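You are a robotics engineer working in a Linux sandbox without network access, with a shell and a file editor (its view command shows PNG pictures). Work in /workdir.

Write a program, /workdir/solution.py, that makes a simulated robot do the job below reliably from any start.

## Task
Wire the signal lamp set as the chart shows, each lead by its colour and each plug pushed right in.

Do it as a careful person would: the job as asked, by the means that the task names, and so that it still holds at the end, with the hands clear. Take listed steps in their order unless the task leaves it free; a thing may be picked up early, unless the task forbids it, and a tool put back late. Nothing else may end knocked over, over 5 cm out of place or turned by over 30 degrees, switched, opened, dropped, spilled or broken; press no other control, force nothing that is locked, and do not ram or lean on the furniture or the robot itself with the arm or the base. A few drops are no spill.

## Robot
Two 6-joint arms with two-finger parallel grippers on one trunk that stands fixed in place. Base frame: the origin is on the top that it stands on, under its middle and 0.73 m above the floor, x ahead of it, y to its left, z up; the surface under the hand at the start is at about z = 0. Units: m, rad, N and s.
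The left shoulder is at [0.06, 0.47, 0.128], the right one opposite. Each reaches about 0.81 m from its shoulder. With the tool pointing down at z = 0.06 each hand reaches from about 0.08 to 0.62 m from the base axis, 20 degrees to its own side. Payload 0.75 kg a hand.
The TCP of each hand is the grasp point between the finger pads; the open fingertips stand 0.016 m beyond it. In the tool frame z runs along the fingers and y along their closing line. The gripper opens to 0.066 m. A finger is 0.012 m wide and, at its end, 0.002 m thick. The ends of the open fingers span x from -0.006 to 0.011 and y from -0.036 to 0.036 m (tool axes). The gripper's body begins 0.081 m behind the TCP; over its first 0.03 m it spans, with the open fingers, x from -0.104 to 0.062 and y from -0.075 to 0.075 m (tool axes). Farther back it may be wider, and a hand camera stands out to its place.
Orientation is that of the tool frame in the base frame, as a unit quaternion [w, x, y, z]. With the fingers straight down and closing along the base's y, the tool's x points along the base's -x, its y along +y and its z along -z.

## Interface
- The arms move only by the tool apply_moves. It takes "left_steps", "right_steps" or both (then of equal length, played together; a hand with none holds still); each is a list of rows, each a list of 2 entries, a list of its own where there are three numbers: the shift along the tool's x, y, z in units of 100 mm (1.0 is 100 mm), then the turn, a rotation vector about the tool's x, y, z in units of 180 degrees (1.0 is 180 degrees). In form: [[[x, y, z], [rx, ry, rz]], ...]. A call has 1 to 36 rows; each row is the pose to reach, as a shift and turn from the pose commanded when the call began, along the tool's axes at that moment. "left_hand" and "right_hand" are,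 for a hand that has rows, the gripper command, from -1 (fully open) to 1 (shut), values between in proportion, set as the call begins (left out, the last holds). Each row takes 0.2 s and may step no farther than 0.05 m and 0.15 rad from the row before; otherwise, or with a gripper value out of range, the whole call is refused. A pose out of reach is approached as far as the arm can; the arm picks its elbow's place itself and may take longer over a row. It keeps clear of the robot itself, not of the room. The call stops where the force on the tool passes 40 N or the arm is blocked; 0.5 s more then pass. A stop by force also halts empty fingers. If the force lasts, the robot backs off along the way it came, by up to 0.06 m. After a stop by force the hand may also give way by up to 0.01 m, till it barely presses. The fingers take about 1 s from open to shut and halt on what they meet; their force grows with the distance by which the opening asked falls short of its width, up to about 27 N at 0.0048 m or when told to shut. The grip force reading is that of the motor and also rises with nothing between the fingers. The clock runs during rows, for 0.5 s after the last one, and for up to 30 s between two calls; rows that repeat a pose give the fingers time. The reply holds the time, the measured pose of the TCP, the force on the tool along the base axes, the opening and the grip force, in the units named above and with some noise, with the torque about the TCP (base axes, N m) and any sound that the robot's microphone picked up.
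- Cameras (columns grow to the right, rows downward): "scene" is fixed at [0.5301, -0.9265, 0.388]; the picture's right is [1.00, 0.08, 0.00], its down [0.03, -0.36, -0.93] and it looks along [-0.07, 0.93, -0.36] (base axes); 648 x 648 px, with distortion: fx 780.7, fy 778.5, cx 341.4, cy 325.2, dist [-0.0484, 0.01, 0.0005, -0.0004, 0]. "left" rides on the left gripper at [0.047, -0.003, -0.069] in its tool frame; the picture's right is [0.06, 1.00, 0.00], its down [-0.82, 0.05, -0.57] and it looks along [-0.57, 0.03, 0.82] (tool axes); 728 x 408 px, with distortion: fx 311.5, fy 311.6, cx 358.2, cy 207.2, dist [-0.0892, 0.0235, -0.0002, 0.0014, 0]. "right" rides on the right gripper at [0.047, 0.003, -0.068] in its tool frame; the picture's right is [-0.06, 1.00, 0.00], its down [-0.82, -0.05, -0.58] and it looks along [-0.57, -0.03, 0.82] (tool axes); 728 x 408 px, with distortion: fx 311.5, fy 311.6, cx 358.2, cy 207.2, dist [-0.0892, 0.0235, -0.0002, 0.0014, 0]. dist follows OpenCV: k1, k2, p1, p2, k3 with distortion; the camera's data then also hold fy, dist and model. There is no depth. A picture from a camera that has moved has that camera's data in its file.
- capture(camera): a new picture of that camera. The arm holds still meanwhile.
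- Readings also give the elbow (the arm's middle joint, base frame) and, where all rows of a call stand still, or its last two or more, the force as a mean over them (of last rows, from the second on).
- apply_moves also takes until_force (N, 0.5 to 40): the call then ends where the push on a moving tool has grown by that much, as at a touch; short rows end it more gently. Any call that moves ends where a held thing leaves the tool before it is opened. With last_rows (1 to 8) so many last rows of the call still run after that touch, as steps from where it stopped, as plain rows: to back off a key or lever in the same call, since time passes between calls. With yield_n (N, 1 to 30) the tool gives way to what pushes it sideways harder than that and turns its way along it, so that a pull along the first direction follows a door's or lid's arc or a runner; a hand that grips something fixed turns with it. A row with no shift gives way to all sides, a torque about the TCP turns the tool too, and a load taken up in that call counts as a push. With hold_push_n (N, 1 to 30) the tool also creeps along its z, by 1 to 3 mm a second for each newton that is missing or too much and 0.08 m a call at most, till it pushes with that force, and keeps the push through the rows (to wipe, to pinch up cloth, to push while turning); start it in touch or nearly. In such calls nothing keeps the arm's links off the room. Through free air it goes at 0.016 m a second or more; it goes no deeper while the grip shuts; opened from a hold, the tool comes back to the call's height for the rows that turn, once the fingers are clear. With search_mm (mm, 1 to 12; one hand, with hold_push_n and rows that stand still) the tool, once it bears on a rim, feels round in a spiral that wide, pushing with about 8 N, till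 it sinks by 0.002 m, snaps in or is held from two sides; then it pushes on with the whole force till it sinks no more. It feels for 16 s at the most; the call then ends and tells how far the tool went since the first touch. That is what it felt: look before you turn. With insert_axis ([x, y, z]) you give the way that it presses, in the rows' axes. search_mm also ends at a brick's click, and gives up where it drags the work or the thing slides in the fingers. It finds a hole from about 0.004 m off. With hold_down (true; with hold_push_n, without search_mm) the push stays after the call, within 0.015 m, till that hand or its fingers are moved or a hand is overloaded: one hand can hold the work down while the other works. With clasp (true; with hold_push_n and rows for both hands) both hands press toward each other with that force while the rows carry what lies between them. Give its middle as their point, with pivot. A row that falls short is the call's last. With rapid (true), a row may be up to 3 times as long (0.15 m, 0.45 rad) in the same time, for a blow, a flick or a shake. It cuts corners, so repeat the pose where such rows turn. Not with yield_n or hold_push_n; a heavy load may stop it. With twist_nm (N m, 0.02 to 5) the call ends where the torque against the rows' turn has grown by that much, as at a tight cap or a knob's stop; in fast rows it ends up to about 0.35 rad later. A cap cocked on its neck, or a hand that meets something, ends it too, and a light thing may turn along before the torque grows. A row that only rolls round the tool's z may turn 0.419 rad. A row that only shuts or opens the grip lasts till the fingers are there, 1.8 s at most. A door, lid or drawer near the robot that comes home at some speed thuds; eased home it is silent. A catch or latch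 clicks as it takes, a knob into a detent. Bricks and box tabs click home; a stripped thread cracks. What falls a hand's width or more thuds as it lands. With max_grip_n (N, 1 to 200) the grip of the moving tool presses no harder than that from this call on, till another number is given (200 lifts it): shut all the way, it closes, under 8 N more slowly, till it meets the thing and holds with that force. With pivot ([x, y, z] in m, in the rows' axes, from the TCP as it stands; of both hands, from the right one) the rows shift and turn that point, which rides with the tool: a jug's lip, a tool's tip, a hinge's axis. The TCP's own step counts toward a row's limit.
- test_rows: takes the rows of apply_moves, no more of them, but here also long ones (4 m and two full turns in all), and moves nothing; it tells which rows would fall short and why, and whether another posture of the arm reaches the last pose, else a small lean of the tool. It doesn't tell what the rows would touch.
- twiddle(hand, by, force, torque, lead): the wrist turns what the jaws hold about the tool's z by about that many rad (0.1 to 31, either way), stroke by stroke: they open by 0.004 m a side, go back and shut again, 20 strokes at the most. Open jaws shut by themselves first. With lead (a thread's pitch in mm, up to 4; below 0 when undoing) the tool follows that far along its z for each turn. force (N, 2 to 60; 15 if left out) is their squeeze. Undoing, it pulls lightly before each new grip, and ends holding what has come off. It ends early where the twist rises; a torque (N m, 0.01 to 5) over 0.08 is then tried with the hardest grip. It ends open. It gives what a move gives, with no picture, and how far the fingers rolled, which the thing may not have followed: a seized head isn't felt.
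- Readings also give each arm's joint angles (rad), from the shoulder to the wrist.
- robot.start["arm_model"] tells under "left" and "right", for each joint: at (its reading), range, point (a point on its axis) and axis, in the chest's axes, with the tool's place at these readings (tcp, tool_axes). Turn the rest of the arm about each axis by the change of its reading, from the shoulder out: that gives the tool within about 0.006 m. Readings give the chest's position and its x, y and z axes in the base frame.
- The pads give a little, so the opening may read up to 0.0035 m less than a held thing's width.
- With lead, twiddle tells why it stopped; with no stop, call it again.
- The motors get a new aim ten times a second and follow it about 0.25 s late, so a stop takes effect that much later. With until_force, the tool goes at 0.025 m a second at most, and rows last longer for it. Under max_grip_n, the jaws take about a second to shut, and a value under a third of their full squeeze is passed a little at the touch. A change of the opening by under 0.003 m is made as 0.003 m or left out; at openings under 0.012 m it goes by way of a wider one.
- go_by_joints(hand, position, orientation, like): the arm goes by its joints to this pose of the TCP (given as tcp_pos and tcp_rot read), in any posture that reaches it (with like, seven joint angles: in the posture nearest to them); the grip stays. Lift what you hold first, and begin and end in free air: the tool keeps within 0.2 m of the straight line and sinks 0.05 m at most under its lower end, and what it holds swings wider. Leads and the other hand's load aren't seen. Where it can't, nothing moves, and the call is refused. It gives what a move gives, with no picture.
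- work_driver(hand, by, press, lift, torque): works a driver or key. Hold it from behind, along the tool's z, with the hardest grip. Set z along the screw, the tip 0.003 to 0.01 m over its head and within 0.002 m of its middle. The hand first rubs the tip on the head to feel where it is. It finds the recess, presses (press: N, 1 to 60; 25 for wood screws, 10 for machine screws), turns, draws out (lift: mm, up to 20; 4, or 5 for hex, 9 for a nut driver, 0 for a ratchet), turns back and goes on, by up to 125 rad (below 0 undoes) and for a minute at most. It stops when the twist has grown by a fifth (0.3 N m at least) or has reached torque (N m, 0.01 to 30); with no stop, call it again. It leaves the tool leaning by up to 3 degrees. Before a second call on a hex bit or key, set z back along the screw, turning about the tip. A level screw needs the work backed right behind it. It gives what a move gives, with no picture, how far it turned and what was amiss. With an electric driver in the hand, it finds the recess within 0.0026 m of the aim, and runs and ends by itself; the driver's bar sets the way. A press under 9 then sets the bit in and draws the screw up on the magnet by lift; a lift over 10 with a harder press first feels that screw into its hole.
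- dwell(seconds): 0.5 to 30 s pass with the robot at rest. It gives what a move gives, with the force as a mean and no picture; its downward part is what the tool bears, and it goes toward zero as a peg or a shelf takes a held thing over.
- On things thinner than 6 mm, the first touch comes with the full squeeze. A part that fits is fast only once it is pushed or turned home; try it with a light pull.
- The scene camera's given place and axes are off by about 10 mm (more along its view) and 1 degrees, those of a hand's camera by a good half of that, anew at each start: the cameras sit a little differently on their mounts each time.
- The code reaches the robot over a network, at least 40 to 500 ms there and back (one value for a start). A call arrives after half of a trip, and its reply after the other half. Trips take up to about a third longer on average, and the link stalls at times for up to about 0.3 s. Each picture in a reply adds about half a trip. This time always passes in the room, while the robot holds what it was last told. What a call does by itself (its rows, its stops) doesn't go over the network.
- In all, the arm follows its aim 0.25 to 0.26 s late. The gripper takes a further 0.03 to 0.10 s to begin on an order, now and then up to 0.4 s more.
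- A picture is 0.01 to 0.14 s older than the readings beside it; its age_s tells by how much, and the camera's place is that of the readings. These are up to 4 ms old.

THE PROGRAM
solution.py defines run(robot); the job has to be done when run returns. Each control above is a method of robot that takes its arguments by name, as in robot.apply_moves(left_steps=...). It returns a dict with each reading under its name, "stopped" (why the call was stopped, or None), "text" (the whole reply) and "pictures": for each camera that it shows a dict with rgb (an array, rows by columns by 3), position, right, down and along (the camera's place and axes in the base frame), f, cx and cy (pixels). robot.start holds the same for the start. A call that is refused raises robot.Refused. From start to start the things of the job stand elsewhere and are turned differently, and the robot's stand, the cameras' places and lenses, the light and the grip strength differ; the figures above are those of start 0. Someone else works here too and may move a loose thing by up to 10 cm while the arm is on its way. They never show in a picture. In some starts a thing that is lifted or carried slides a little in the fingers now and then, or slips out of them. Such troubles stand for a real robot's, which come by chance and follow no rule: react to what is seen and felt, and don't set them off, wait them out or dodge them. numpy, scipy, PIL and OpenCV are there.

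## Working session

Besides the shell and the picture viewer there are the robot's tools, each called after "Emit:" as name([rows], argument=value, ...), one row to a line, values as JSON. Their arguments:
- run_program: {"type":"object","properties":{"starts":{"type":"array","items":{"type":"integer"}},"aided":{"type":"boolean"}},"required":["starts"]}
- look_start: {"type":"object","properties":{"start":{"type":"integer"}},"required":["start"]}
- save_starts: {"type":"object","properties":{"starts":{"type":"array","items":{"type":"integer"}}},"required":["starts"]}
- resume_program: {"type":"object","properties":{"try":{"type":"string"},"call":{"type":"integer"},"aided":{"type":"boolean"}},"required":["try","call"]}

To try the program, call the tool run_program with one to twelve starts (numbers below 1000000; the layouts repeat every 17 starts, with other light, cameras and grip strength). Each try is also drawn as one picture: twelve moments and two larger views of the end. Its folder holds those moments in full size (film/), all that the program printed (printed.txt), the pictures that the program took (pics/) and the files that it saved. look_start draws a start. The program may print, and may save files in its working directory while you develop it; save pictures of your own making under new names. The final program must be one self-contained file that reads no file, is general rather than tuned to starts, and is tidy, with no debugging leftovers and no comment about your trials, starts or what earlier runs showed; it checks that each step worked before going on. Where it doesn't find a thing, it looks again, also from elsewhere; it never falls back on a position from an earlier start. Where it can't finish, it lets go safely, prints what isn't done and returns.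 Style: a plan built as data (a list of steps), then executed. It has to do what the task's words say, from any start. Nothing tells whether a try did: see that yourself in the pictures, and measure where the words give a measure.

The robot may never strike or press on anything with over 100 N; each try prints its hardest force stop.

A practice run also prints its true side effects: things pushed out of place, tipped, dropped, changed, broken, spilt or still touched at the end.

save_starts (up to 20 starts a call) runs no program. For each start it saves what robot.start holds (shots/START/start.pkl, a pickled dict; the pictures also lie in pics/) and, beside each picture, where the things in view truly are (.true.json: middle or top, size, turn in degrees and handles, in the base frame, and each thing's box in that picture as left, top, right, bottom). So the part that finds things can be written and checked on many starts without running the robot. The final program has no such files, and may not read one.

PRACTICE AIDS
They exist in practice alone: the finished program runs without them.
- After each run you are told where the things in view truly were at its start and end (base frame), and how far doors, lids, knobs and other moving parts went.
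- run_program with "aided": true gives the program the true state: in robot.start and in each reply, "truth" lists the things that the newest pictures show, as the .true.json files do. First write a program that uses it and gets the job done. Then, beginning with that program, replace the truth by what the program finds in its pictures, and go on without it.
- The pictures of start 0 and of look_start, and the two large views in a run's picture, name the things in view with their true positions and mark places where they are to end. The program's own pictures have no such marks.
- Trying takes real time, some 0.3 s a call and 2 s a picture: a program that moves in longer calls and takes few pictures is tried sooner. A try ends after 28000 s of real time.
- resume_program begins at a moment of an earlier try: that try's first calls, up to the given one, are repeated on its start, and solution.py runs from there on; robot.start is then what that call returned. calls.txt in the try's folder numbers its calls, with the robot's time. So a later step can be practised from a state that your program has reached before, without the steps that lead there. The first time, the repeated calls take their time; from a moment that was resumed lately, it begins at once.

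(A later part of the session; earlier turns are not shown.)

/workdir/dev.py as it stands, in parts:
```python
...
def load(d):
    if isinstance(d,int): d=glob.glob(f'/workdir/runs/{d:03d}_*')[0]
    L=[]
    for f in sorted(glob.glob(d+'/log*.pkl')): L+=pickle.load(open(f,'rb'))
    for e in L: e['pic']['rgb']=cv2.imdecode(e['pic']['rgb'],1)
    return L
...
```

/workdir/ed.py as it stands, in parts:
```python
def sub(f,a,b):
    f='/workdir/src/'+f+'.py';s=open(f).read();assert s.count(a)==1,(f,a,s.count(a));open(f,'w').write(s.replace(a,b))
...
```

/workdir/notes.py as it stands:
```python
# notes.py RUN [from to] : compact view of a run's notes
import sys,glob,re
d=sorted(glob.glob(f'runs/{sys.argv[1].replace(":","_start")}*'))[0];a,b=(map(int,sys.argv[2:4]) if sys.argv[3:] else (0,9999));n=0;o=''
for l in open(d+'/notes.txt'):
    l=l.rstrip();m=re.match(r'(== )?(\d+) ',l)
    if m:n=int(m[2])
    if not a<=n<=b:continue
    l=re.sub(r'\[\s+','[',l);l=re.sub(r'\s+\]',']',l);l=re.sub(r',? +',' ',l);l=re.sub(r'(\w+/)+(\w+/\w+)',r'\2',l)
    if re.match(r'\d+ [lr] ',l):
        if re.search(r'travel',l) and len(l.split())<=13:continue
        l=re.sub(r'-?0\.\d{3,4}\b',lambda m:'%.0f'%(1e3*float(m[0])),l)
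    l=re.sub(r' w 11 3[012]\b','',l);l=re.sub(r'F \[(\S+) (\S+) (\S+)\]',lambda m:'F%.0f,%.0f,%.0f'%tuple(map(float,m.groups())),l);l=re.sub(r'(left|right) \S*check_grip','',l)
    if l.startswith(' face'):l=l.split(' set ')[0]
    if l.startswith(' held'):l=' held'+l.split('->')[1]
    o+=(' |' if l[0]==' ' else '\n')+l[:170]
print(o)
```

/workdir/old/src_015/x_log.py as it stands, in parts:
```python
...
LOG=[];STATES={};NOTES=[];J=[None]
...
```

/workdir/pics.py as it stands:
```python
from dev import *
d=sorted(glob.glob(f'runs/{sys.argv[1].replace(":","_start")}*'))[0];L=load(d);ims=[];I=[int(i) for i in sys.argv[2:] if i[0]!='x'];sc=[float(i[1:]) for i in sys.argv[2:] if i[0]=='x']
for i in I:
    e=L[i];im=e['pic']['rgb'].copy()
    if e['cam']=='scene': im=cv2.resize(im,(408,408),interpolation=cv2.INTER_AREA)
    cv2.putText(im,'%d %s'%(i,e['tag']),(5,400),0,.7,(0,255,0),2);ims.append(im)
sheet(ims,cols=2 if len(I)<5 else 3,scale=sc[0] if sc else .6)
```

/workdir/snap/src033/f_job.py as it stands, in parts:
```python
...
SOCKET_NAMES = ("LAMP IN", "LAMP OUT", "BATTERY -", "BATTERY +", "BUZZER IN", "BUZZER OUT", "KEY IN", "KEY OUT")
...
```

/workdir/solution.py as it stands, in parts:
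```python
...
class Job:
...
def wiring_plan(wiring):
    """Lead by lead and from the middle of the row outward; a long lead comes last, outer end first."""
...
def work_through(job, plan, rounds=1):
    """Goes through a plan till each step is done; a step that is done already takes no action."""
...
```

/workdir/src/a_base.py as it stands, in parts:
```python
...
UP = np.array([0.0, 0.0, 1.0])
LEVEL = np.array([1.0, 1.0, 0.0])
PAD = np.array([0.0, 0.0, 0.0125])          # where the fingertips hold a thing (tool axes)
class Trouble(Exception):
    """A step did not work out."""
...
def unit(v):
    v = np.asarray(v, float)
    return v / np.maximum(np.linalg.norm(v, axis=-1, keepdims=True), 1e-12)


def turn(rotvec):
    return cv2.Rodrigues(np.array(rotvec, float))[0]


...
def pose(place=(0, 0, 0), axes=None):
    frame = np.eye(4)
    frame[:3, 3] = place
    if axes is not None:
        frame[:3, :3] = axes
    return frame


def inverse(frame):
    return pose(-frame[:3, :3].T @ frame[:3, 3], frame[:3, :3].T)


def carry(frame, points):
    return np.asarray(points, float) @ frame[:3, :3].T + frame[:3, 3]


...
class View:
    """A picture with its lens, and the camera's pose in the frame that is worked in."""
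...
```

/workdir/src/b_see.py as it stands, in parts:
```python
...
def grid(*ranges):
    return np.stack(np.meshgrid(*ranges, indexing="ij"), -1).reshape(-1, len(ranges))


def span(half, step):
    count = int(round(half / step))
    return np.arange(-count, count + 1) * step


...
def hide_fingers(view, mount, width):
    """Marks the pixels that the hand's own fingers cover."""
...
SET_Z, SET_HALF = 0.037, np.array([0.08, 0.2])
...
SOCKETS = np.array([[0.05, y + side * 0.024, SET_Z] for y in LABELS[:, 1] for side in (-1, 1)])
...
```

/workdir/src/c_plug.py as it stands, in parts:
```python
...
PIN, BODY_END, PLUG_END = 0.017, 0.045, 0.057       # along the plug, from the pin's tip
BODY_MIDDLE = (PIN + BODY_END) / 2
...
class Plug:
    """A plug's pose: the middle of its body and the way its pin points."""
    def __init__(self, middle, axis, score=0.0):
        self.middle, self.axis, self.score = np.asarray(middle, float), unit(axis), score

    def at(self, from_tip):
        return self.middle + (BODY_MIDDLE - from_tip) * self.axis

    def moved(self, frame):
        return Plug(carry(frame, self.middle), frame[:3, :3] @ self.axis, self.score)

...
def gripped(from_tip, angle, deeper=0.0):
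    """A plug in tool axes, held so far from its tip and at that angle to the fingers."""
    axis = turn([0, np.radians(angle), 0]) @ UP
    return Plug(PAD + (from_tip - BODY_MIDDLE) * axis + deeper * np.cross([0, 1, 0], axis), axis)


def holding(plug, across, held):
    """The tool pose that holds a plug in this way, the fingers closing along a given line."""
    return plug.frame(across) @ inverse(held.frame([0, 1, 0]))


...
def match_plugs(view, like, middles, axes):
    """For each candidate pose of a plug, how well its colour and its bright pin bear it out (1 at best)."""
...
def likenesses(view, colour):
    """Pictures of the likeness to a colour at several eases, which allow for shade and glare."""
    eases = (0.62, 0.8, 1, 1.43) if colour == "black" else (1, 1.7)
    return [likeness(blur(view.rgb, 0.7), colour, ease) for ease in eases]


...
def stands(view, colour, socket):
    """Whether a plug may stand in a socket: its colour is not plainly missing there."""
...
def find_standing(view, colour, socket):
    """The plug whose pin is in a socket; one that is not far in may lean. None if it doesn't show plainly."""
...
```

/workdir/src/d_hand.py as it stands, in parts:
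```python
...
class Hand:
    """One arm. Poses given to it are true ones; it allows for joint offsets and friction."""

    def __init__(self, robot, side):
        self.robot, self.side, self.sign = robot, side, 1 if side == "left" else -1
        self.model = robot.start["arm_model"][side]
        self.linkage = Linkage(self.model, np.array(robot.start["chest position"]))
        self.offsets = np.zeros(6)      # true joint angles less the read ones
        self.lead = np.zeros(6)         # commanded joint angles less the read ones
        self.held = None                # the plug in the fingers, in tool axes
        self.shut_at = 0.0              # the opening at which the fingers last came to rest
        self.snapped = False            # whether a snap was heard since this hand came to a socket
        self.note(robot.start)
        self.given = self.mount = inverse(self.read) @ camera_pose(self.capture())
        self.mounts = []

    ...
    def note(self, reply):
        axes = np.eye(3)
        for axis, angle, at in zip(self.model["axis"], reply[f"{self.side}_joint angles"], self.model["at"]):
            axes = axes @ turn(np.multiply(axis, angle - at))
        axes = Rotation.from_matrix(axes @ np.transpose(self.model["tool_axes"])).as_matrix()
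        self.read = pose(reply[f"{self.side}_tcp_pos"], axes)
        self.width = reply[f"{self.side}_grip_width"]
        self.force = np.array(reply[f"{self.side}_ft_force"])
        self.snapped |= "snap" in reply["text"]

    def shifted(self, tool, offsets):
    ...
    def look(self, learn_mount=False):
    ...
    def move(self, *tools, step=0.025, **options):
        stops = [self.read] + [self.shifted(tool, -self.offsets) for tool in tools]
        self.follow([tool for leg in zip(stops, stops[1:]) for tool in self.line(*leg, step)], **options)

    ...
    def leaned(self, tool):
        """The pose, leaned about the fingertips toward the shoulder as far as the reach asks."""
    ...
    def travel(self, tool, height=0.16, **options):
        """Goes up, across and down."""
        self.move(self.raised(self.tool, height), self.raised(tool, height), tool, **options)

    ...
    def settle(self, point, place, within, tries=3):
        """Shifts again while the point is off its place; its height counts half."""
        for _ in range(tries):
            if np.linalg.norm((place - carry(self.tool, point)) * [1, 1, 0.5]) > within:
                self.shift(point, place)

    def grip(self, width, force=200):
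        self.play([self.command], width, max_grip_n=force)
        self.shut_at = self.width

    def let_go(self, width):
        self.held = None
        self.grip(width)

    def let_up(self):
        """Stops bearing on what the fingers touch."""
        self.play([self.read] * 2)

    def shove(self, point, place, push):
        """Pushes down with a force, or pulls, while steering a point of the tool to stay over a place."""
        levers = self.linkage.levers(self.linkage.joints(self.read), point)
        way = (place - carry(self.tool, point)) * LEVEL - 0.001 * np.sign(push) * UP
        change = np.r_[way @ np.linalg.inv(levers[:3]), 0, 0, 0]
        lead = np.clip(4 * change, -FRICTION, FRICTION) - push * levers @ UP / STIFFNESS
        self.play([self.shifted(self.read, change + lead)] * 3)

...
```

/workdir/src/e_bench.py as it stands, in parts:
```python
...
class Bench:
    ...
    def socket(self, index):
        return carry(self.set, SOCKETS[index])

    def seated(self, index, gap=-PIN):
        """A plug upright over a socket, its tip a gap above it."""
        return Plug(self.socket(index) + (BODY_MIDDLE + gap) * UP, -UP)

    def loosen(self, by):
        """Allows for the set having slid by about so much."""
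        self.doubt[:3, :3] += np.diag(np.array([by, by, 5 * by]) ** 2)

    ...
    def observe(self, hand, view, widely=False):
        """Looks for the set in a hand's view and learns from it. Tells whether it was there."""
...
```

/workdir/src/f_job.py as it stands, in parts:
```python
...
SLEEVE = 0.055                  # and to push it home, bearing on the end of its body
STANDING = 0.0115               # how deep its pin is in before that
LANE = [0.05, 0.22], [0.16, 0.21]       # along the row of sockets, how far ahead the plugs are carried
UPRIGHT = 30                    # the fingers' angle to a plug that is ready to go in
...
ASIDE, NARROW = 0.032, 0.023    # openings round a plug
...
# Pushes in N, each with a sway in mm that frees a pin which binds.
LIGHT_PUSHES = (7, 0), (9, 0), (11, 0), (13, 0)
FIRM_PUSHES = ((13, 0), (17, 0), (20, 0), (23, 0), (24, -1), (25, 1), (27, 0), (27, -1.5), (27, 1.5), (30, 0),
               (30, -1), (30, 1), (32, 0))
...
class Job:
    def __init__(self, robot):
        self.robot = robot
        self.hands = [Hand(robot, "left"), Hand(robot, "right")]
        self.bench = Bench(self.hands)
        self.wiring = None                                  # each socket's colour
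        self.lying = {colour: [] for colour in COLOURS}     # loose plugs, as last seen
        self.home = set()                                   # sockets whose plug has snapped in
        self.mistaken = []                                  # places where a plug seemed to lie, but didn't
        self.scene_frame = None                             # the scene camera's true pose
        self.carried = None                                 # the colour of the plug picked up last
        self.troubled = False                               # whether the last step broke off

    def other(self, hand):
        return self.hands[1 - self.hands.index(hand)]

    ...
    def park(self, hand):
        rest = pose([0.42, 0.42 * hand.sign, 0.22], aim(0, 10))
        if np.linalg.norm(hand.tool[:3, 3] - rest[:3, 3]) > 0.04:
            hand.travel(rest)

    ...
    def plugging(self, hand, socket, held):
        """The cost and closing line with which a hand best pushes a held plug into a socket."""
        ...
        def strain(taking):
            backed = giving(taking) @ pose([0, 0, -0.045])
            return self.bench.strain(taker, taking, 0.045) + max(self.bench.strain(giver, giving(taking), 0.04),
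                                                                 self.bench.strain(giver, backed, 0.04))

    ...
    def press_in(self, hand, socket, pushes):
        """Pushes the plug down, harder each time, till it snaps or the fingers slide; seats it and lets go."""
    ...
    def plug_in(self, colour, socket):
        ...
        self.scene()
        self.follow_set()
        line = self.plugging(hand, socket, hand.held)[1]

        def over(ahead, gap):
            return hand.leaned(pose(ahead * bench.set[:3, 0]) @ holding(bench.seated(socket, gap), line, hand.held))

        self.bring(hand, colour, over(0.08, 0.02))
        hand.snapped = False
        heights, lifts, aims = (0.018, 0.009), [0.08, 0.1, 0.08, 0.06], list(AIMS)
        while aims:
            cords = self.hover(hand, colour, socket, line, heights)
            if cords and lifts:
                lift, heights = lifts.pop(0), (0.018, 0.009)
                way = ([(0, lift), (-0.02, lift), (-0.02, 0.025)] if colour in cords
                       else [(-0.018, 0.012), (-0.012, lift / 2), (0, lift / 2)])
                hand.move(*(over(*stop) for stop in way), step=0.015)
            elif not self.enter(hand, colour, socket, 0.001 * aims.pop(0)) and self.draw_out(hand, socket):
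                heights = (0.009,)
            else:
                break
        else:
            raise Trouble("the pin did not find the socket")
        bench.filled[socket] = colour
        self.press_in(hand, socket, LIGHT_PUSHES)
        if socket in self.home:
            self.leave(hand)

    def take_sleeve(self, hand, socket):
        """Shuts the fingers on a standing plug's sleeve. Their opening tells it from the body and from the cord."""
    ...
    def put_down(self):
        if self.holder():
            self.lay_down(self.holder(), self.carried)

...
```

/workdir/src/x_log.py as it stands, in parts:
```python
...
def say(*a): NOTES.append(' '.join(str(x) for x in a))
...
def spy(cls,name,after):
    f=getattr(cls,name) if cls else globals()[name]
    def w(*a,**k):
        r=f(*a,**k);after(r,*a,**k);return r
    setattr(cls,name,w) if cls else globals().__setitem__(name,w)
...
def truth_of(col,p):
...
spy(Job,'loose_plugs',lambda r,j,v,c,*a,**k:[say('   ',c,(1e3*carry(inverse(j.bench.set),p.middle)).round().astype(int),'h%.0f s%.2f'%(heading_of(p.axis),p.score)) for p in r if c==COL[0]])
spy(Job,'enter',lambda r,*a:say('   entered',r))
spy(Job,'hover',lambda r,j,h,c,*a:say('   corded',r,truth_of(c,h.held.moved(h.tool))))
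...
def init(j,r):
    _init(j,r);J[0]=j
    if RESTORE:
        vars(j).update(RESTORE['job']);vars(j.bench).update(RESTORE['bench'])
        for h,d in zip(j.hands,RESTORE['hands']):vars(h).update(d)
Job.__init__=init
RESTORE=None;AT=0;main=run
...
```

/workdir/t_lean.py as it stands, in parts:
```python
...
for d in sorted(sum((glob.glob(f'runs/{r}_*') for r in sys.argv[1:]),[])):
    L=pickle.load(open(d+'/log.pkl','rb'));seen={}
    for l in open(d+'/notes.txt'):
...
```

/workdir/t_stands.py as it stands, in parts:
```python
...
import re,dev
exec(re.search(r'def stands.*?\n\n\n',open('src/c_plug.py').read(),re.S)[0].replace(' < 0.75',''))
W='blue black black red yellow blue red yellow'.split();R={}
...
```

View /workdir/v/a.png

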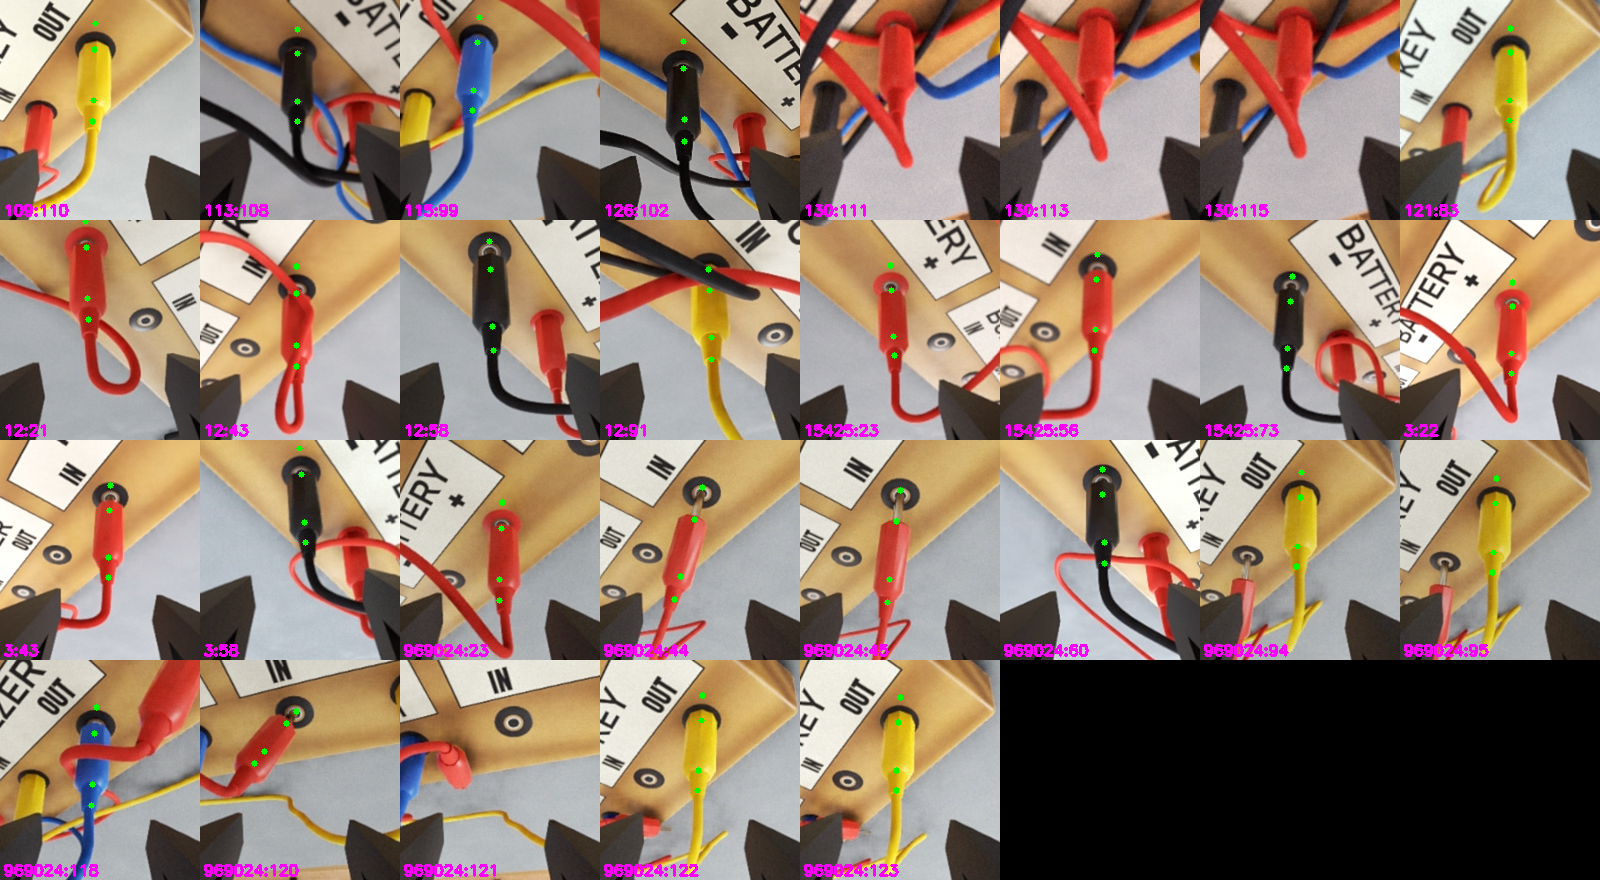

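```bash
cd /workdir && cat ed.py && python - <<'E'
import sys;sys.path.insert(0,'/workdir')
from ed import sub
import re
s=open('src/c_plug.py').read()
old=re.search(r'def find_standing.*?\n\n\n',s,re.S)[0]
sub('c_plug',old,'''def find_leaning(views, colour, socket):
    """The plug in a socket if it plainly leans, as it may with little of its pin in; else None."""
    ways = grid(span(0.6, 0.04), span(0.6, 0.04), np.arange(0.003, PIN + 0.001, 0.002))
    axes, depths = unit(ways * LEVEL - UP), ways[:, 2]
    middles, leans = socket + (depths[:, None] - BODY_MIDDLE) * axes, np.linalg.norm(axes * LEVEL, axis=1)
    scores = np.mean([np.max([match_plugs(view, like, middles, axes) for like in likenesses(view, colour)], axis=0)
                      for view in views], axis=0)
    best = np.argmax(scores - 30 * depths * leans)
    return Plug(middles[best], axes[best]) if scores[best] > 0.65 and leans[best] > 0.14 else None


''')
sub('d_hand','''    def __init__(self, robot, side):''','''    def __init__(self, robot, side, home):''')
sub('d_hand','''        self.snapped = False            # whether a snap was heard since this hand came to a socket
''','''        self.socket = None              # the socket that it came to last
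        self.home = home                # the sockets where a snap was heard
''')
sub('d_hand','''        self.snapped |= "snap" in reply["text"]
''','''        if "snap" in reply["text"]:
            self.home.add(self.socket)
''')
sub('f_job','''        self.hands = [Hand(robot, "left"), Hand(robot, "right")]
''','''        self.home = set()                                   # sockets whose plug has snapped in
        self.hands = [Hand(robot, side, self.home) for side in ("left", "right")]
''')
sub('f_job','''loose plugs, as last seen
        self.home = set()                                   # sockets whose plug has snapped in
''','''loose plugs, as last seen
''')
sub('f_job','''LIGHT_PUSHES = (7, 0), (9, 0), (11, 0), (13, 0)
''','''LIGHT_PUSHES = (7, 0), (9, 0), (11, 0), (13, 0), (13, -1.5), (14, 1.5), (15, -2.5), (16, 2.5), (18, 0)
''')
s=open('src/f_job.py').read()
old=re.search(r'    def press_in.*?\n\n    def plug_in',s,re.S)[0]
sub('f_job',old,'''    def press_in(self, hand, socket, pushes, enough):
        """Pushes the plug down, harder each time, till it snaps or the hand is deep enough; seats it and lets go."""
        def depth():
            return SET_Z + from_tip - carry(hand.tool, point)[2]

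        from_tip, mouth = hand.held.from_tip(PAD), self.bench.socket(socket)
        point, outward = hand.held.at(from_tip), unit((mouth - hand.linkage.shoulder) * LEVEL)
        for push, sway in pushes:
            hand.shove(point, mouth + 0.001 * sway * outward, push)
            if socket in self.home or push >= FIRM_PUSHES[0][0] and depth() > enough:
                break
        if socket in self.home and depth() < OVERRUN:
            hand.shove(point, mouth, min(push + 5, 32))
        hand.let_up()
        hand.let_go(0.02)
        self.bench.loosen(0.001)

    def plug_in''')
sub('f_job','''STANDING = 0.0115               # how deep its pin is in before that
''','''STEADY, STANDING = 0.009, 0.0115        # how deep its pin is in before that, at least and as a rule
OVERRUN = PIN + 0.003           # fingers that have gone down so far have slid on it
''')
sub('f_job','''        hand.snapped = False
        heights''','''        hand.socket = socket
        heights''')
sub('f_job','self.press_in(hand, socket, LIGHT_PUSHES)','self.press_in(hand, socket, LIGHT_PUSHES, STEADY)')
s=open('src/f_job.py').read()
old=re.search(r'    def take_sleeve.*?\n\n    def inspect',s,re.S)[0]
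sub('f_job',old,'''    def take_sleeve(self, hand, socket, leaning):
        """Shuts the fingers on a standing plug's sleeve, and rights it if it leans.

        Their opening tells the sleeve from the body and from the cord.
        """
        standing = self.bench.seated(socket, -STANDING)
        place = (leaning or standing).at(SLEEVE)
        for _ in range(4):
            hand.shift(PAD, place)
            hand.settle(PAD, place, 0.002, tries=1)
            height = carry(hand.tool, PAD)[2]
            if height > place[2] + 0.002 and hand.force[2] > 7:
                raise Trouble("the fingers have come down on something")
            hand.grip(0)
            if hand.width < 0.0005:
                break
            if 0.003 < hand.width < 0.007:
                if leaning:
                    hand.shift(PAD, standing.at(SLEEVE + 0.003))
                hand.held = standing.moved(inverse(hand.tool))
                return
            place[2] = height + (0.004 if hand.width > 0.003 else -0.004)
            hand.grip(0.02)
        raise Trouble("the fingers missed the standing plug")

    def push_home(self, colour, socket):
        """Takes the standing plug by its sleeve, which bears a harder push than its smooth body does."""
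        bench = self.bench
        if socket in self.home:
            return
        if socket not in bench.filled:
            raise Trouble("no plug stands in the socket")
        sleeve, leaning = bench.seated(socket, -STANDING).at(SLEEVE), None
        hand = min(self.hands, key=lambda hand: np.linalg.norm(carry(hand.tool, PAD) - sleeve))
        if bench.shifted or np.linalg.norm(carry(hand.tool, PAD) - sleeve) > 0.05:
            hand, leaning = self.return_to(colour, socket)
        self.take_sleeve(hand, socket, leaning)
        self.press_in(hand, socket, FIRM_PUSHES, OVERRUN)
        self.leave(hand)
        if socket not in self.home:
            raise Trouble("the plug did not snap home")

    def leave(self, hand):
        hand.move(hand.tool @ pose([0, 0, -0.06]))
        self.park(hand)

    def return_to(self, colour, socket):
        """Brings a hand back to a socket where a plug was left standing, and makes sure that it does.

        Gives the hand and, if looks from two sides show that the plug leans, its pose.
        """
        bench, held, views = self.bench, gripped(SLEEVE, UPRIGHT), []
        hand = min(self.hands, key=lambda hand: self.plugging(hand, socket, held)[0])
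        line, standing = self.plugging(hand, socket, held)[1], bench.seated(socket, -STANDING)

        def taking(back, turned=0.0):
            return holding(standing, turn(turned * UP) @ line, held) @ pose([0, 0, -back])

        self.put_down()
        self.park(self.other(hand))
        aside = min(taking(0.04, -0.6), taking(0.04, 0.6), key=lambda tool: bench.strain(hand, tool, ASIDE))
        for tool in (hand.leaned(aside), taking(0.03)):
            hand.travel(tool, width=ASIDE)
            views.append(hand.look())
            bench.observe(hand, views[-1])
        leaning = find_leaning(views, colour, bench.socket(socket))
        if not leaning and not stands(views[-1], colour, bench.socket(socket)):
            del bench.filled[socket]
            self.home.discard(socket)
            raise Trouble(f"the {colour} plug does not stand in {SOCKET_NAMES[socket]}")
        if socket not in self.home:
            shift = pose((leaning or bench.seated(socket, -STANDING)).at(SLEEVE) - standing.at(SLEEVE))
            hand.socket = socket
            hand.move(shift @ taking(0.03), shift @ taking(0.008), step=0.008, width=0.02)
        return hand, leaning

    def inspect''')
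sub('x_log','''vars(h).update(d)
''','''vars(h).update(d);h.home=j.home
''')
sub('x_log','''spy(Job,'enter',''','''spy(None,'find_leaning',lambda r,v,c,s:say('   leaning',r and truth_of(c,r),[(x['tilt'],x['centre'][2]) for x in LOG[-1]['truth'] or [] if x['name']==c+' plug' and np.linalg.norm(x['centre']-s)<.04]))
spy(Job,'enter',''')
E
grep -n "snapped" src/*.py; cat build.py
```

```text
def sub(f,a,b):
    f='/workdir/src/'+f+'.py';s=open(f).read();assert s.count(a)==1,(f,a,s.count(a));open(f,'w').write(s.replace(a,b))
def between(f,a,b,new):
    f='/workdir/src/'+f+'.py';s=open(f).read();i=s.index(a);k=s.index(b,i) if b else len(s);open(f,'w').write(s[:i]+new+s[k:])
src/f_job.py:44:        self.home = set()                                   # sockets whose plug has snapped in
src/f_job.py:775:    print("All plugs are in and have snapped home." if done else "NOT DONE: the set is not fully wired")
# usage: build.py [final] | [RUN CALL] ; dev build adds logging (notes.txt, log.pkl, states.pkl), RUN CALL restores the state for resume
import sys,glob,pickle,os
s=''.join(open(f).read() for f in sorted(glob.glob('src/[a-w]_*.py')))
if sys.argv[1:]!=['final']:
    s+=open('src/x_log.py').read()
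    if os.path.exists('src/x_main.py'): s+=open('src/x_main.py').read()
    if sys.argv[1:]:
        d=sorted(glob.glob(f'runs/{sys.argv[1].replace(":","_start")}*'))[0];n=int(sys.argv[2])
        s+='RESTORE=%s\nAT=%d\n'%(pickle.load(open(d+'/states.pkl','rb'))[n],n)
compile(s,'s','exec');open('solution.py','w').write(s)
```

```bash
cd /workdir && cat src/x_main.py; python build.py 052:969024 176 && cat >> solution.py <<'E'
MOST=5
def main(robot):
    job=Job(robot);work_through(job,wiring_plan(job.wiring)[:4],rounds=2)
E
```

```text
_ex=execute;UNTIL=None
def execute(job,step):
    if RESTORE and job.wiring and (step in SURVEY or step.arguments and step.arguments[1] in job.home):return True
    r=_ex(job,step)
    if UNTIL in job.home:TROUBLES.extend([0]*MOST);raise Abort('done')
    return r
DROP=0;RNG=[None];DROPS=[]
_am=Spy.apply_moves
def apply_moves(s,**k):
    r=_am(s,**k);side='left' if 'left_steps' in k else 'right';h=J[0].hands[side=='right'];t=MOVES[-1]['tag']
    if RNG[0] is None:RNG[0]=np.random.default_rng(int(1e4*s.start['left_tcp_pos'][0])+int(LOG[0]['pic']['f']*100))
    if h.held and r[side+'_grip_width']>.009 and not r['stopped'] and len(DROPS)<4 and not any(w in t for w in('shove','grip','bear','let_up','lay_down')) and RNG[0].random()<DROP:
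        DROPS.append(t);say('!! DROP',t);print('DROP',t.split('/')[-2:],end=' ');z=[[[0,0,0],[0,0,0]]]
        _am(s,**{side+'_steps':z,side+'_hand':0.4});r=_am(s,**{side+'_steps':z,side+'_hand':1})
    return r
Spy.apply_moves=apply_moves
```

Emit:
resume_program(try="052_start969024", call=176, aided=true)

```text
start 969024: the program ran to its end; ended at 445 s after 49 calls; force stops 0; side effects: none; picture: runs/053_start969024/film.png
truly, at the start (base frame, m): red lead middle [0.477, -0.214, 0.012]; red plug middle [0.595, -0.222, 0.015], turned 100.0 degrees; red plug middle [0.585, -0.167, 0.015], turned 100.0 degrees; yellow lead middle [0.388, 0.42, 0.012]; yellow plug middle [0.506, 0.412, 0.015], turned 100.0 degrees; yellow plug middle [0.497, 0.467, 0.015], turned 100.0 degrees; blue lead middle [0.52, -0.318, 0.012]; blue plug middle [0.638, -0.327, 0.015], turned 100.0 degrees; blue plug middle [0.628, -0.272, 0.015], turned 100.0 degrees; black lead middle [0.382, 0.307, 0.012]; black plug middle [0.5, 0.299, 0.015], turned 100.0 degrees; black plug middle [0.491, 0.354, 0.015], turned 100.0 degrees; wiring chart middle [0.164, 0.09, 0.133], turned 102.0 degrees; signal lamp set middle [0.423, 0.046, 0.049], turned 100.0 degrees; signal project board middle [0.507, 0.06, 0.005], turned 100.0 degrees
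truly, at the end (base frame, m): red lead middle [0.507, 0.052, 0.049]; red plug middle [0.468, 0.154, 0.043], turned 158.0 degrees; red plug middle [0.477, 0.029, 0.049], turned -14.0 degrees; yellow lead middle [0.388, 0.42, 0.012]; yellow plug middle [0.506, 0.412, 0.015], turned 100.0 degrees; yellow plug middle [0.497, 0.467, 0.015], turned 100.0 degrees; blue lead middle [0.52, -0.318, 0.012]; blue plug middle [0.638, -0.327, 0.015], turned 100.0 degrees; blue plug middle [0.628, -0.272, 0.015], turned 100.0 degrees; black lead middle [0.382, 0.307, 0.012]; black plug middle [0.5, 0.299, 0.015], turned 100.0 degrees; black plug middle [0.491, 0.354, 0.015], turned 100.0 degrees; signal lamp set middle [0.423, 0.046, 0.049], turned 100.0 degrees; signal project board middle [0.507, 0.06, 0.005], turned 100.0 degrees; wiring chart middle [0.164, 0.09, 0.133], turned 102.0 degrees
185 Trying to push the red plug in KEY IN right in: the fingers missed the standing plug
195 Trying to push the red plug in KEY IN right in: the fingers missed the standing plug
205 Trying to push the red plug in KEY IN right in: the fingers missed the standing plug
215 Trying to push the red plug in KEY IN right in: the fingers missed the standing plug
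225                ^^^^^^^^^^^^^^^^^^^
<run_path>.Abort: the fingers missed the standing plug

home {3} filled 2 pics 12
```

```bash
cd /workdir && python notes.py 053:969024 | cut -c1-200 | head -50
```

```text
177 PIC 0 left __init__/__init__
178 PIC 1 right __init__/__init__
== 178 pick red 6
== 178 make_upright red 6
== 178 plug_in red 6
== 178 push_home red 6
179 l return_to/travel 7 [453 198 129] F0,0,2 w 32 0
180 PIC 2 left push_home/return_to | face 87/4 [0.6 -0.3 -0.8]
181 l return_to/travel 16 [436 193 118] F1,-1,2 w 32 0
182 PIC 3 left push_home/return_to | face 89/2 [0.2 -0.2 0.2] | leaning err [-2.2 2. 1.3] tilt 18/22 z0.06 [(22 0.06)]
183 l push_home/return_to 8 [448 168 103] F-4,3,0 w 20 0
184 l take_sleeve/shift 7 [451 163 98] F-4,3,1 w 20 0 | off [0.4 -0.8 0.8]
185 l take_sleeve/grip 1 [453 161 101] F-2,2,1 w 0.0 25
!! the fingers missed the standing plug
== 185 recover
186 l recover/grip 1 [453 162 100] F-2,2,0 w 24 0
187 l work_through/recover 4 [451 163 131] F1,1,-3 w 24 0
188 r work_through/recover 3 [412 -422 222] F5,1,2 w 40 0
== 188 push_home red 6
189 l return_to/travel 15 [452 197 127] F1,-1,2 w 32 0
190 PIC 4 left push_home/return_to | face 97/5 [-0.4 -0.8 -0.7]
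191 l return_to/travel 16 [438 191 118] F1,1,3 w 32 0
192 PIC 5 left push_home/return_to | face 86/6 [0.2 0.6 0.2] | leaning None [(90 0.043)]
193 l push_home/return_to 6 [446 185 96] F-4,4,0 w 20 0
194 l take_sleeve/shift 7 [449 178 91] F-3,4,1 w 20 0 | off [0.5 -1.5 0.1]
195 l take_sleeve/grip 1 [450 177 91] F-4,2,0 w 0.0 26
!! the fingers missed the standing plug
== 195 recover
196 l recover/grip 1 [449 177 92] F-4,4,-0 w 24 0
197 l work_through/recover 4 [448 178 131] F1,0,-3 w 24 0
198 r work_through/recover 3 [412 -422 222] F4,1,2 w 40 0
== 198 push_home red 6
199 l return_to/travel 15 [453 198 127] F-0,-0,3 w 32 0
200 PIC 6 left push_home/return_to | face 94/5 [-0.4 -0.9 -0.5]
201 l return_to/travel 16 [437 191 118] F0,-0,2 w 32 0
202 PIC 7 left push_home/return_to | face 85/6 [0.4 0.5 0.4] | leaning None [(90 0.043)]
203 l push_home/return_to 6 [446 183 97] F-4,2,1 w 20 0
204 l take_sleeve/shift 7 [449 179 91] F-2,3,-0 w 20 0 | off [0.6 -0.7 -0.2]
205 l take_sleeve/grip 1 [449 179 91] F-4,4,-0 w 0.0 26
!! the fingers missed the standing plug
== 205 recover
206 l recover/grip 1 [449 178 92] F1,-1,1 w 24 0
207 l work_through/recover 4 [447 180 130] F0,2,-2 w 24 0
208 r work_through/recover 3 [412 -422 222] F4,1,2 w 40 0
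== 208 pick red 6
== 208 make_upright red 6
== 208 plug_in red 6
== 208 push_home red 6
209 l return_to/travel 15 [452 198 130] F1,0,2 w 32 0
```

```bash
cd /workdir && python pics.py 053:969024 2 3 4 5 x0.6
```

```text
(no output)
```

View /workdir/v/a.png

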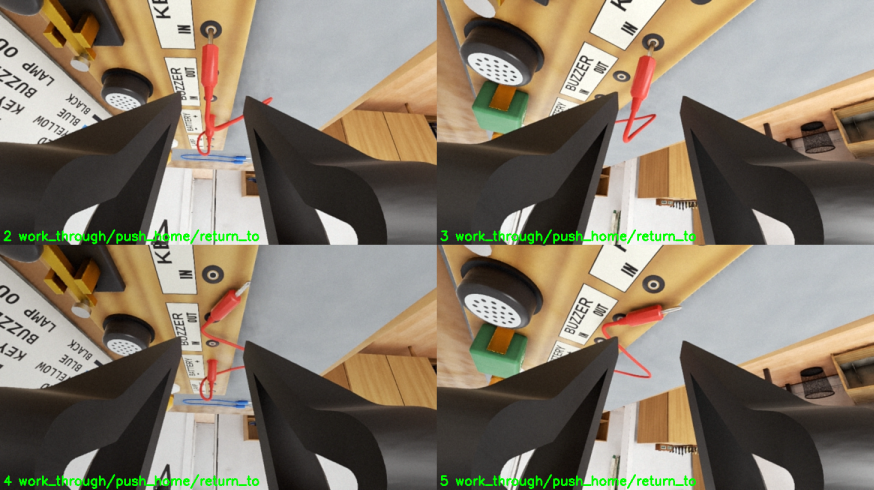

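```bash
cd /workdir && cat > t_lean2.py <<'E'
from dev import *
def views(d,idx):
    L=pickle.load(open(glob.glob('runs/'+d.replace(':','_start'))[0]+'/log.pkl','rb'));V=[]
    for i in idx:
        e=L[i];v=View(dict(e['pic'],rgb=cv2.imdecode(e['pic']['rgb'],1)),e['tool']@e['mount']);hide_fingers(v,e['mount'],e['width']);V.append(v)
    return V,e
for d,idx,c,s in (('053:969024',(2,3),'red',6),('053:969024',(4,5),'red',6),('052:969024',(121,),'red',6),('034:130',(111,),'red',3),('034:113',(108,),'black',2),('052:12',(21,),'red',3)):
    V,e=views(d,idx);socket=carry(e['set'],SOCKETS[s])
    ways = grid(span(0.6, 0.04), span(0.6, 0.04), np.arange(0.003, PIN + 0.001, 0.002))
    axes, depths = unit(ways * LEVEL - UP), ways[:, 2]
    middles, leans = socket + (depths[:, None] - BODY_MIDDLE) * axes, np.linalg.norm(axes * LEVEL, axis=1)
    S = np.array([np.max([match_plugs(view, like, middles, axes) for like in likenesses(view, c)], axis=0) for view in V]);scores=S.mean(0)
    T=[x for x in e['truth'] or [] if x['name']==c+' plug'];x=T and min(T,key=lambda x:np.linalg.norm(x['centre']-socket))
    print(d,idx,[stands(v,c,socket) for v in V],'true',x and (x['tilt'],((x['centre']-socket)*1e3).round(1)),'upright best %.2f'%scores[leans<.14].max())
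    for k in (0,30):
        b=np.argmax(scores-k*depths*leans);p=Plug(middles[b],axes[b]);print('  ',k,S[:,b].round(2),ways[b],((p.at(.0285)-socket)*1e3).round(1))
    near=scores>scores.max()-.02;print('   plateau',near.sum(),ways[near].mean(0),ways[near].std(0))
E
python t_lean2.py
```

```text
053:969024 (2, 3) [np.True_, np.True_] true (22, array([ -0.5, -11.9,  23. ])) upright best 0.61
   0 [0.96 0.94] [-0.08   0.44   0.003] [  1.9 -10.2  23.3]
   30 [0.96 0.94] [-0.08   0.36   0.003] [ 1.9 -8.6 23.9]
   plateau 17 [-0.0847  0.4094  0.0039] [0.0303 0.0758 0.001 ]
053:969024 (4, 5) [np.False_, np.True_] true (90, array([ 13.5, -23.8,   6. ])) upright best 0.27
   0 [0.23 0.34] [-0.2    0.12   0.011] [ 3.4 -2.  17. ]
   30 [0.21 0.32] [-0.08  -0.04   0.003] [ 2.   1.  25.4]
   plateau 7 [-0.2     0.1257  0.0081] [0.0566 0.0784 0.0028]
052:969024 (121,) [np.False_] true (66, array([ 13.3, -31.4,  10. ])) upright best 0.13
   0 [0.24] [0.16  0.6   0.007] [ -2.9 -11.   18.3]
   30 [0.24] [0.56  0.28  0.003] [-12.1  -6.1  21.6]
   plateau 9 [0.3156 0.52   0.0046] [0.1378 0.1116 0.0023]
034:130 (111,) [np.True_] true [] upright best 0.40
   0 [0.5] [-0.52   0.6    0.017] [ 4.7 -5.4  9. ]
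   30 [0.44] [ 0.12  -0.24   0.003] [-3.   5.9 24.6]
   plateau 4 [-0.52   0.58   0.017] [0.0283 0.02   0.    ]
034:113 (108,) [np.True_] true [] upright best 0.76
   0 [0.8] [-0.52  -0.48   0.017] [4.9 4.5 9.4]
   30 [0.76] [-0.04  -0.04   0.017] [ 0.5  0.5 11.5]
   plateau 22 [-0.4218 -0.3582  0.017 ] [0.1441 0.1351 0.    ]
052:12 (21,) [np.True_] true (1, array([-9.7, -1.8, 16. ])) upright best 0.59
   0 [0.72] [-0.56  -0.6    0.017] [5.  5.3 8.9]
   30 [0.54] [0.    0.    0.017] [ 0.   0.  11.5]
   plateau 5 [-0.552 -0.584  0.017] [0.0299 0.0196 0.    ]
```

```bash
cd /workdir && python - <<'E'
import sys;sys.path.insert(0,'/workdir')
from ed import sub
import re
s=open('src/c_plug.py').read()
old=re.search(r'def find_leaning.*?\n\n\n',s,re.S)[0]
sub('c_plug',old,'''def find_standing(views, colour, socket):
    """The likeliest pose of a plug in a socket; the less of its pin is in, the farther it may lean."""
    ways = grid(span(0.6, 0.03), span(0.6, 0.03), np.arange(0.003, PIN + 0.001, 0.002))
    ways = ways[np.linalg.norm(ways[:, :2], axis=1) * ways[:, 2] < 0.0022]
    axes = unit(ways * LEVEL - UP)
    middles = socket + (ways[:, 2:] - BODY_MIDDLE) * axes
    scores = np.mean([np.max([match_plugs(view, like, middles, axes) for like in likenesses(view, colour)], axis=0)
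                      for view in views], axis=0)
    best = scores > scores.max() - 0.02
    return Plug(middles[best].mean(axis=0), axes[best].mean(axis=0), scores.max())


''')
sub('f_job','''        leaning = find_leaning(views, colour, bench.socket(socket))
        if not leaning and not stands(views[-1], colour, bench.socket(socket)):
''','''        seen = find_standing(views, colour, bench.socket(socket))
        leaning = seen if seen.score > 0.65 and np.linalg.norm(seen.axis * LEVEL) > 0.14 else None
        if seen.score < 0.45 and not all(stands(view, colour, bench.socket(socket)) for view in views):
''')
sub('f_job','''        place = (leaning or standing).at(SLEEVE)
        for _ in range(4):
            hand.shift(PAD, place)
            hand.settle(PAD, place, 0.002, tries=1)
            height = carry(hand.tool, PAD)[2]
''','''        point, place = PAD + [0.005 if leaning else 0, 0, 0], (leaning or standing).at(SLEEVE)
        for _ in range(4):
            hand.shift(point, place)
            hand.settle(point, place, 0.002, tries=1)
            height = carry(hand.tool, point)[2]
''')
sub('f_job','hand.shift(PAD, standing.at(SLEEVE + 0.003))','hand.shift(point, standing.at(SLEEVE + 0.003))')
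sub('f_job','PAD + [0.005 if leaning else 0, 0, 0]','gripped(SLEEVE, UPRIGHT, 0.005 if leaning else 0).at(SLEEVE)')
sub('x_log',"spy(None,'find_leaning',lambda r,v,c,s:say('   leaning',r and truth_of(c,r)","spy(None,'find_standing',lambda r,v,c,s:say('   standing %.2f'%r.score,truth_of(c,r)")
E
python build.py 052:969024 176 && echo "MOST=5;UNTIL=6" >> solution.py
```

```text
(no output)
```

Emit:
resume_program(try="052_start969024", call=176, aided=true)

```text
start 969024: the program ran to its end; ended at 394 s after 20 calls; force stops 0; side effects: none; picture: runs/054_start969024/film.png
truly, at the start (base frame, m): red lead middle [0.477, -0.214, 0.012]; red plug middle [0.595, -0.222, 0.015], turned 100.0 degrees; red plug middle [0.585, -0.167, 0.015], turned 100.0 degrees; yellow lead middle [0.388, 0.42, 0.012]; yellow plug middle [0.506, 0.412, 0.015], turned 100.0 degrees; yellow plug middle [0.497, 0.467, 0.015], turned 100.0 degrees; blue lead middle [0.52, -0.318, 0.012]; blue plug middle [0.638, -0.327, 0.015], turned 100.0 degrees; blue plug middle [0.628, -0.272, 0.015], turned 100.0 degrees; black lead middle [0.382, 0.307, 0.012]; black plug middle [0.5, 0.299, 0.015], turned 100.0 degrees; black plug middle [0.491, 0.354, 0.015], turned 100.0 degrees; wiring chart middle [0.164, 0.09, 0.133], turned 102.0 degrees; signal lamp set middle [0.423, 0.046, 0.049], turned 100.0 degrees; signal project board middle [0.507, 0.06, 0.005], turned 100.0 degrees
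truly, at the end (base frame, m): red lead middle [0.496, 0.081, 0.06]; red plug middle [0.452, 0.176, 0.049], turned 147.0 degrees; red plug middle [0.477, 0.029, 0.049], turned -13.0 degrees; yellow lead middle [0.388, 0.42, 0.012]; yellow plug middle [0.506, 0.412, 0.015], turned 100.0 degrees; yellow plug middle [0.497, 0.467, 0.015], turned 100.0 degrees; blue lead middle [0.52, -0.318, 0.012]; blue plug middle [0.638, -0.327, 0.015], turned 100.0 degrees; blue plug middle [0.628, -0.272, 0.015], turned 100.0 degrees; black lead middle [0.382, 0.307, 0.012]; black plug middle [0.5, 0.299, 0.015], turned 100.0 degrees; black plug middle [0.491, 0.354, 0.015], turned 100.0 degrees; signal lamp set middle [0.423, 0.046, 0.049], turned 100.0 degrees; signal project board middle [0.507, 0.06, 0.005], turned 100.0 degrees; wiring chart middle [0.164, 0.09, 0.133], turned 102.0 degrees
                                               ^^^^^^^^^^^^^^^^^^^
<run_path>.Abort: done

home {3, 6} filled 2 pics 4
```

```bash
cd /workdir && python notes.py 054:969024 182 230 | cut -c1-200 | head -40; python build.py 052:969024 615 && echo "MOST=5;UNTIL=6" >> solution.py
```

```text
182 PIC 3 left push_home/return_to | face 87/3 [0.4 0.4 -0.1] | standing 0.94 err [-1.4 0.6 0.6] tilt 22/22 z0.06 [(22 0.06)]
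183 l push_home/return_to 8 [448 165 102] F-3,4,0 w 20 0
184 l take_sleeve/shift 7 [456 157 96] F-3,2,0 w 20 0 | off [0.5 -0.2 0.1]
185 l take_sleeve/grip 1 [459 157 97] F-2,4,0 w 5 33
186 l take_sleeve/shift 7 [452 174 99] F2,-2,0 w 5 33 | off [0.2 -2.5 5.3]
187 l press_in/shove 3 [452 175 95] F-1,-0,14 w 5 33 | 13N [-1.1 1.4 47.7]
188 l press_in/shove 3 [453 174 92] F-1,0,19 w 5 33 | 17N [0.4 0.8 44.7]
189 l press_in/shove 3 [453 174 91] F-2,2,24 w 5 33 | 20N [0.6 0.7 43.7]
190 l press_in/shove 3 [453 174 91] F-0,0,25 w 5 33 | 23N [0.6 0.7 43.5]
191 l press_in/shove 3 [453 174 91] F6,-4,28 w 5 33 | 24N [1.4 0. 43.4]
192 l press_in/shove 3 [454 174 86] F-0,0,24 w 5 34 heard: snap | 25N [0.6 0.9 38.2]
193 l press_in/let_up 3 [454 174 86] F2,-2,1 w 5 33
194 l let_go/grip 1 [452 174 85] F0,-1,-0 w 20 0
195 l push_home/leave 5 [430 194 136] F5,-2,-1 w 20 0
196 l park/travel 15 [419 417 215] F-0,0,-3 w 20 0
```

Emit:
resume_program(try="052_start969024", call=615, aided=true)

```text
start 969024: the program ran to its end; ended at 1271 s after 83 calls; force stops 0; side effects: none; picture: runs/055_start969024/film.png
truly, at the start (base frame, m): red lead middle [0.477, -0.214, 0.012]; red plug middle [0.595, -0.222, 0.015], turned 100.0 degrees; red plug middle [0.585, -0.167, 0.015], turned 100.0 degrees; yellow lead middle [0.388, 0.42, 0.012]; yellow plug middle [0.506, 0.412, 0.015], turned 100.0 degrees; yellow plug middle [0.497, 0.467, 0.015], turned 100.0 degrees; blue lead middle [0.52, -0.318, 0.012]; blue plug middle [0.638, -0.327, 0.015], turned 100.0 degrees; blue plug middle [0.628, -0.272, 0.015], turned 100.0 degrees; black lead middle [0.382, 0.307, 0.012]; black plug middle [0.5, 0.299, 0.015], turned 100.0 degrees; black plug middle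 [0.491, 0.354, 0.015], turned 100.0 degrees; wiring chart middle [0.164, 0.09, 0.133], turned 102.0 degrees; signal lamp set middle [0.423, 0.046, 0.049], turned 100.0 degrees; signal project board middle [0.507, 0.06, 0.005], turned 100.0 degrees
truly, at the end (base frame, m): red lead middle [0.494, 0.062, 0.046]; red plug middle [0.448, 0.169, 0.043], turned 124.0 degrees; red plug middle [0.476, 0.03, 0.049], turned -7.0 degrees; yellow lead middle [0.496, 0.137, 0.057]; yellow plug middle [0.468, 0.079, 0.049], turned -128.0 degrees; yellow plug middle [0.443, 0.223, 0.049], turned -23.0 degrees; blue lead middle [0.49, 0.019, 0.072]; blue plug middle [0.46, 0.126, 0.049], turned -51.0 degrees; blue plug middle [0.501, -0.114, 0.049], turned -24.0 degrees; black lead middle [0.433, -0.055, 0.12]; black plug middle [0.484, -0.018, 0.049], turned 171.0 degrees; black plug middle [0.493, -0.067, 0.049], turned 84.0 degrees; signal lamp set middle [0.423, 0.046, 0.049], turned 100.0 degrees; signal project board middle [0.507, 0.06, 0.005], turned 100.0 degrees; wiring chart middle [0.164, 0.09, 0.133], turned 102.0 degrees
624 Trying to push the red plug in KEY IN right in: the fingers have come down on something
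635 Trying to push the red plug in KEY IN right in: the left hand was stopped: stopped in row 4 (left hand): the held thing left the tool; the commanded pose is now the measured one
645 Trying to push the red plug in KEY IN right in: the fingers missed the standing plug
672 Trying to push the yellow plug in KEY OUT right in: the plug did not snap home
698                          ^^^^^^^^^^^^^^^^^^^
<run_path>.Abort: the plug did not snap home

home {0, 1, 2, 3, 4, 5} filled 8 pics 12
```

```bash
cd /workdir && python notes.py 055:969024 618 680 | cut -c1-200 | head -40; cp snap/final046.py solution.py
```

```text
618 l return_to/travel 16 [438 196 128] F1,0,2 w 32 0
619 PIC 2 left push_home/return_to | face 78/4 [0.3 -0.9 0.5]
620 l return_to/travel 18 [432 179 113] F0,-1,3 w 32 0
621 PIC 3 left push_home/return_to | face 83/0 [-1.2 0.4 1.1] | standing 0.84 err [-0.2 1.7 -1.2] tilt 22/22 z0.06 [(22 0.06)]
622 l push_home/return_to 8 [430 162 101] F-5,4,1 w 20 0
623 l take_sleeve/shift 7 [440 160 97] F-8,5,6 w 19 0 | off [0.2 -0.7 4.3]
624 l settle/shift 7 [440 161 96] F-5,4,9 w 19 0 | off [0.7 0.4 2.9]
!! the fingers have come down on something
== 624 recover
625 l recover/grip 1 [441 161 97] F-1,1,1 w 24 0
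626 l work_through/recover 4 [440 162 122] F-0,-1,-3 w 24 0
627 r work_through/recover 3 [414 -420 219] F4,0,1 w 40 0
== 627 push_home red 6
628 l return_to/travel 17 [435 192 126] F0,-0,3 w 32 0
629 PIC 4 left push_home/return_to | face 75/3 [0.8 0.3 -0.]
630 l return_to/travel 18 [431 181 115] F2,1,2 w 32 0
631 PIC 5 left push_home/return_to | face 83/0 [-0.6 0.4 0.7] | standing 0.83 err [-1.2 1.7 -0.5] tilt 19/20 z0.06 [(20 0.06)]
632 l push_home/return_to 8 [435 163 101] F-3,3,2 w 20 0
633 l take_sleeve/shift 7 [442 161 94] F-6,4,2 w 20 0 | off [-1.5 -0.8 -0.2]
634 l take_sleeve/grip 1 [447 164 95] F-4,4,1 w 5 33
635 l take_sleeve/shift 7 [452 174 96] F0,1,0 w 0.0 26 stopped in row 4 (left hand): the held thing left the tool; the commanded pose is now the measured one
!! the left hand was stopped: stopped in row 4 (left hand): the held thing left the tool; the commanded pose is now the measured one
== 635 recover
636 l recover/grip 1 [452 174 96] F-0,1,0 w 24 0
637 l work_through/recover 4 [451 174 127] F0,0,-3 w 24 0
638 r work_through/recover 3 [414 -0.42 219] F0,-1,-0 w 40 0
== 638 push_home red 6
639 l return_to/travel 17 [434 192 126] F0,-1,2 w 32 0
640 PIC 6 left push_home/return_to | face 70/8 [0.4 -0.1 -0.8]
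641 l return_to/travel 18 [433 182 117] F2,-0,2 w 32 0
642 PIC 7 left push_home/return_to | face 70/7 [0.3 -0.6 0.4] | standing 0.32 err [1.7 7.5 5.4] tilt 6/90 z0.043 [(90 0.043)]
643 l push_home/return_to 6 [441 177 96] F-4,3,-1 w 20 0
644 l take_sleeve/shift 7 [446 177 91] F-3,3,1 w 20 0 | off [-0.6 -0.3 0.4]
645 l take_sleeve/grip 1 [446 176 91] F-4,2,0 w 0.0 26
!! the fingers missed the standing plug
== 645 recover
646 l recover/grip 1 [446 176 91] F-3,4,-1 w 24 0
647 l work_through/recover 4 [444 177 130] F1,-1,-2 w 24 0
648 r work_through/recover 3 [414 -0.42 219] F-0,-1,-0 w 40 0
```

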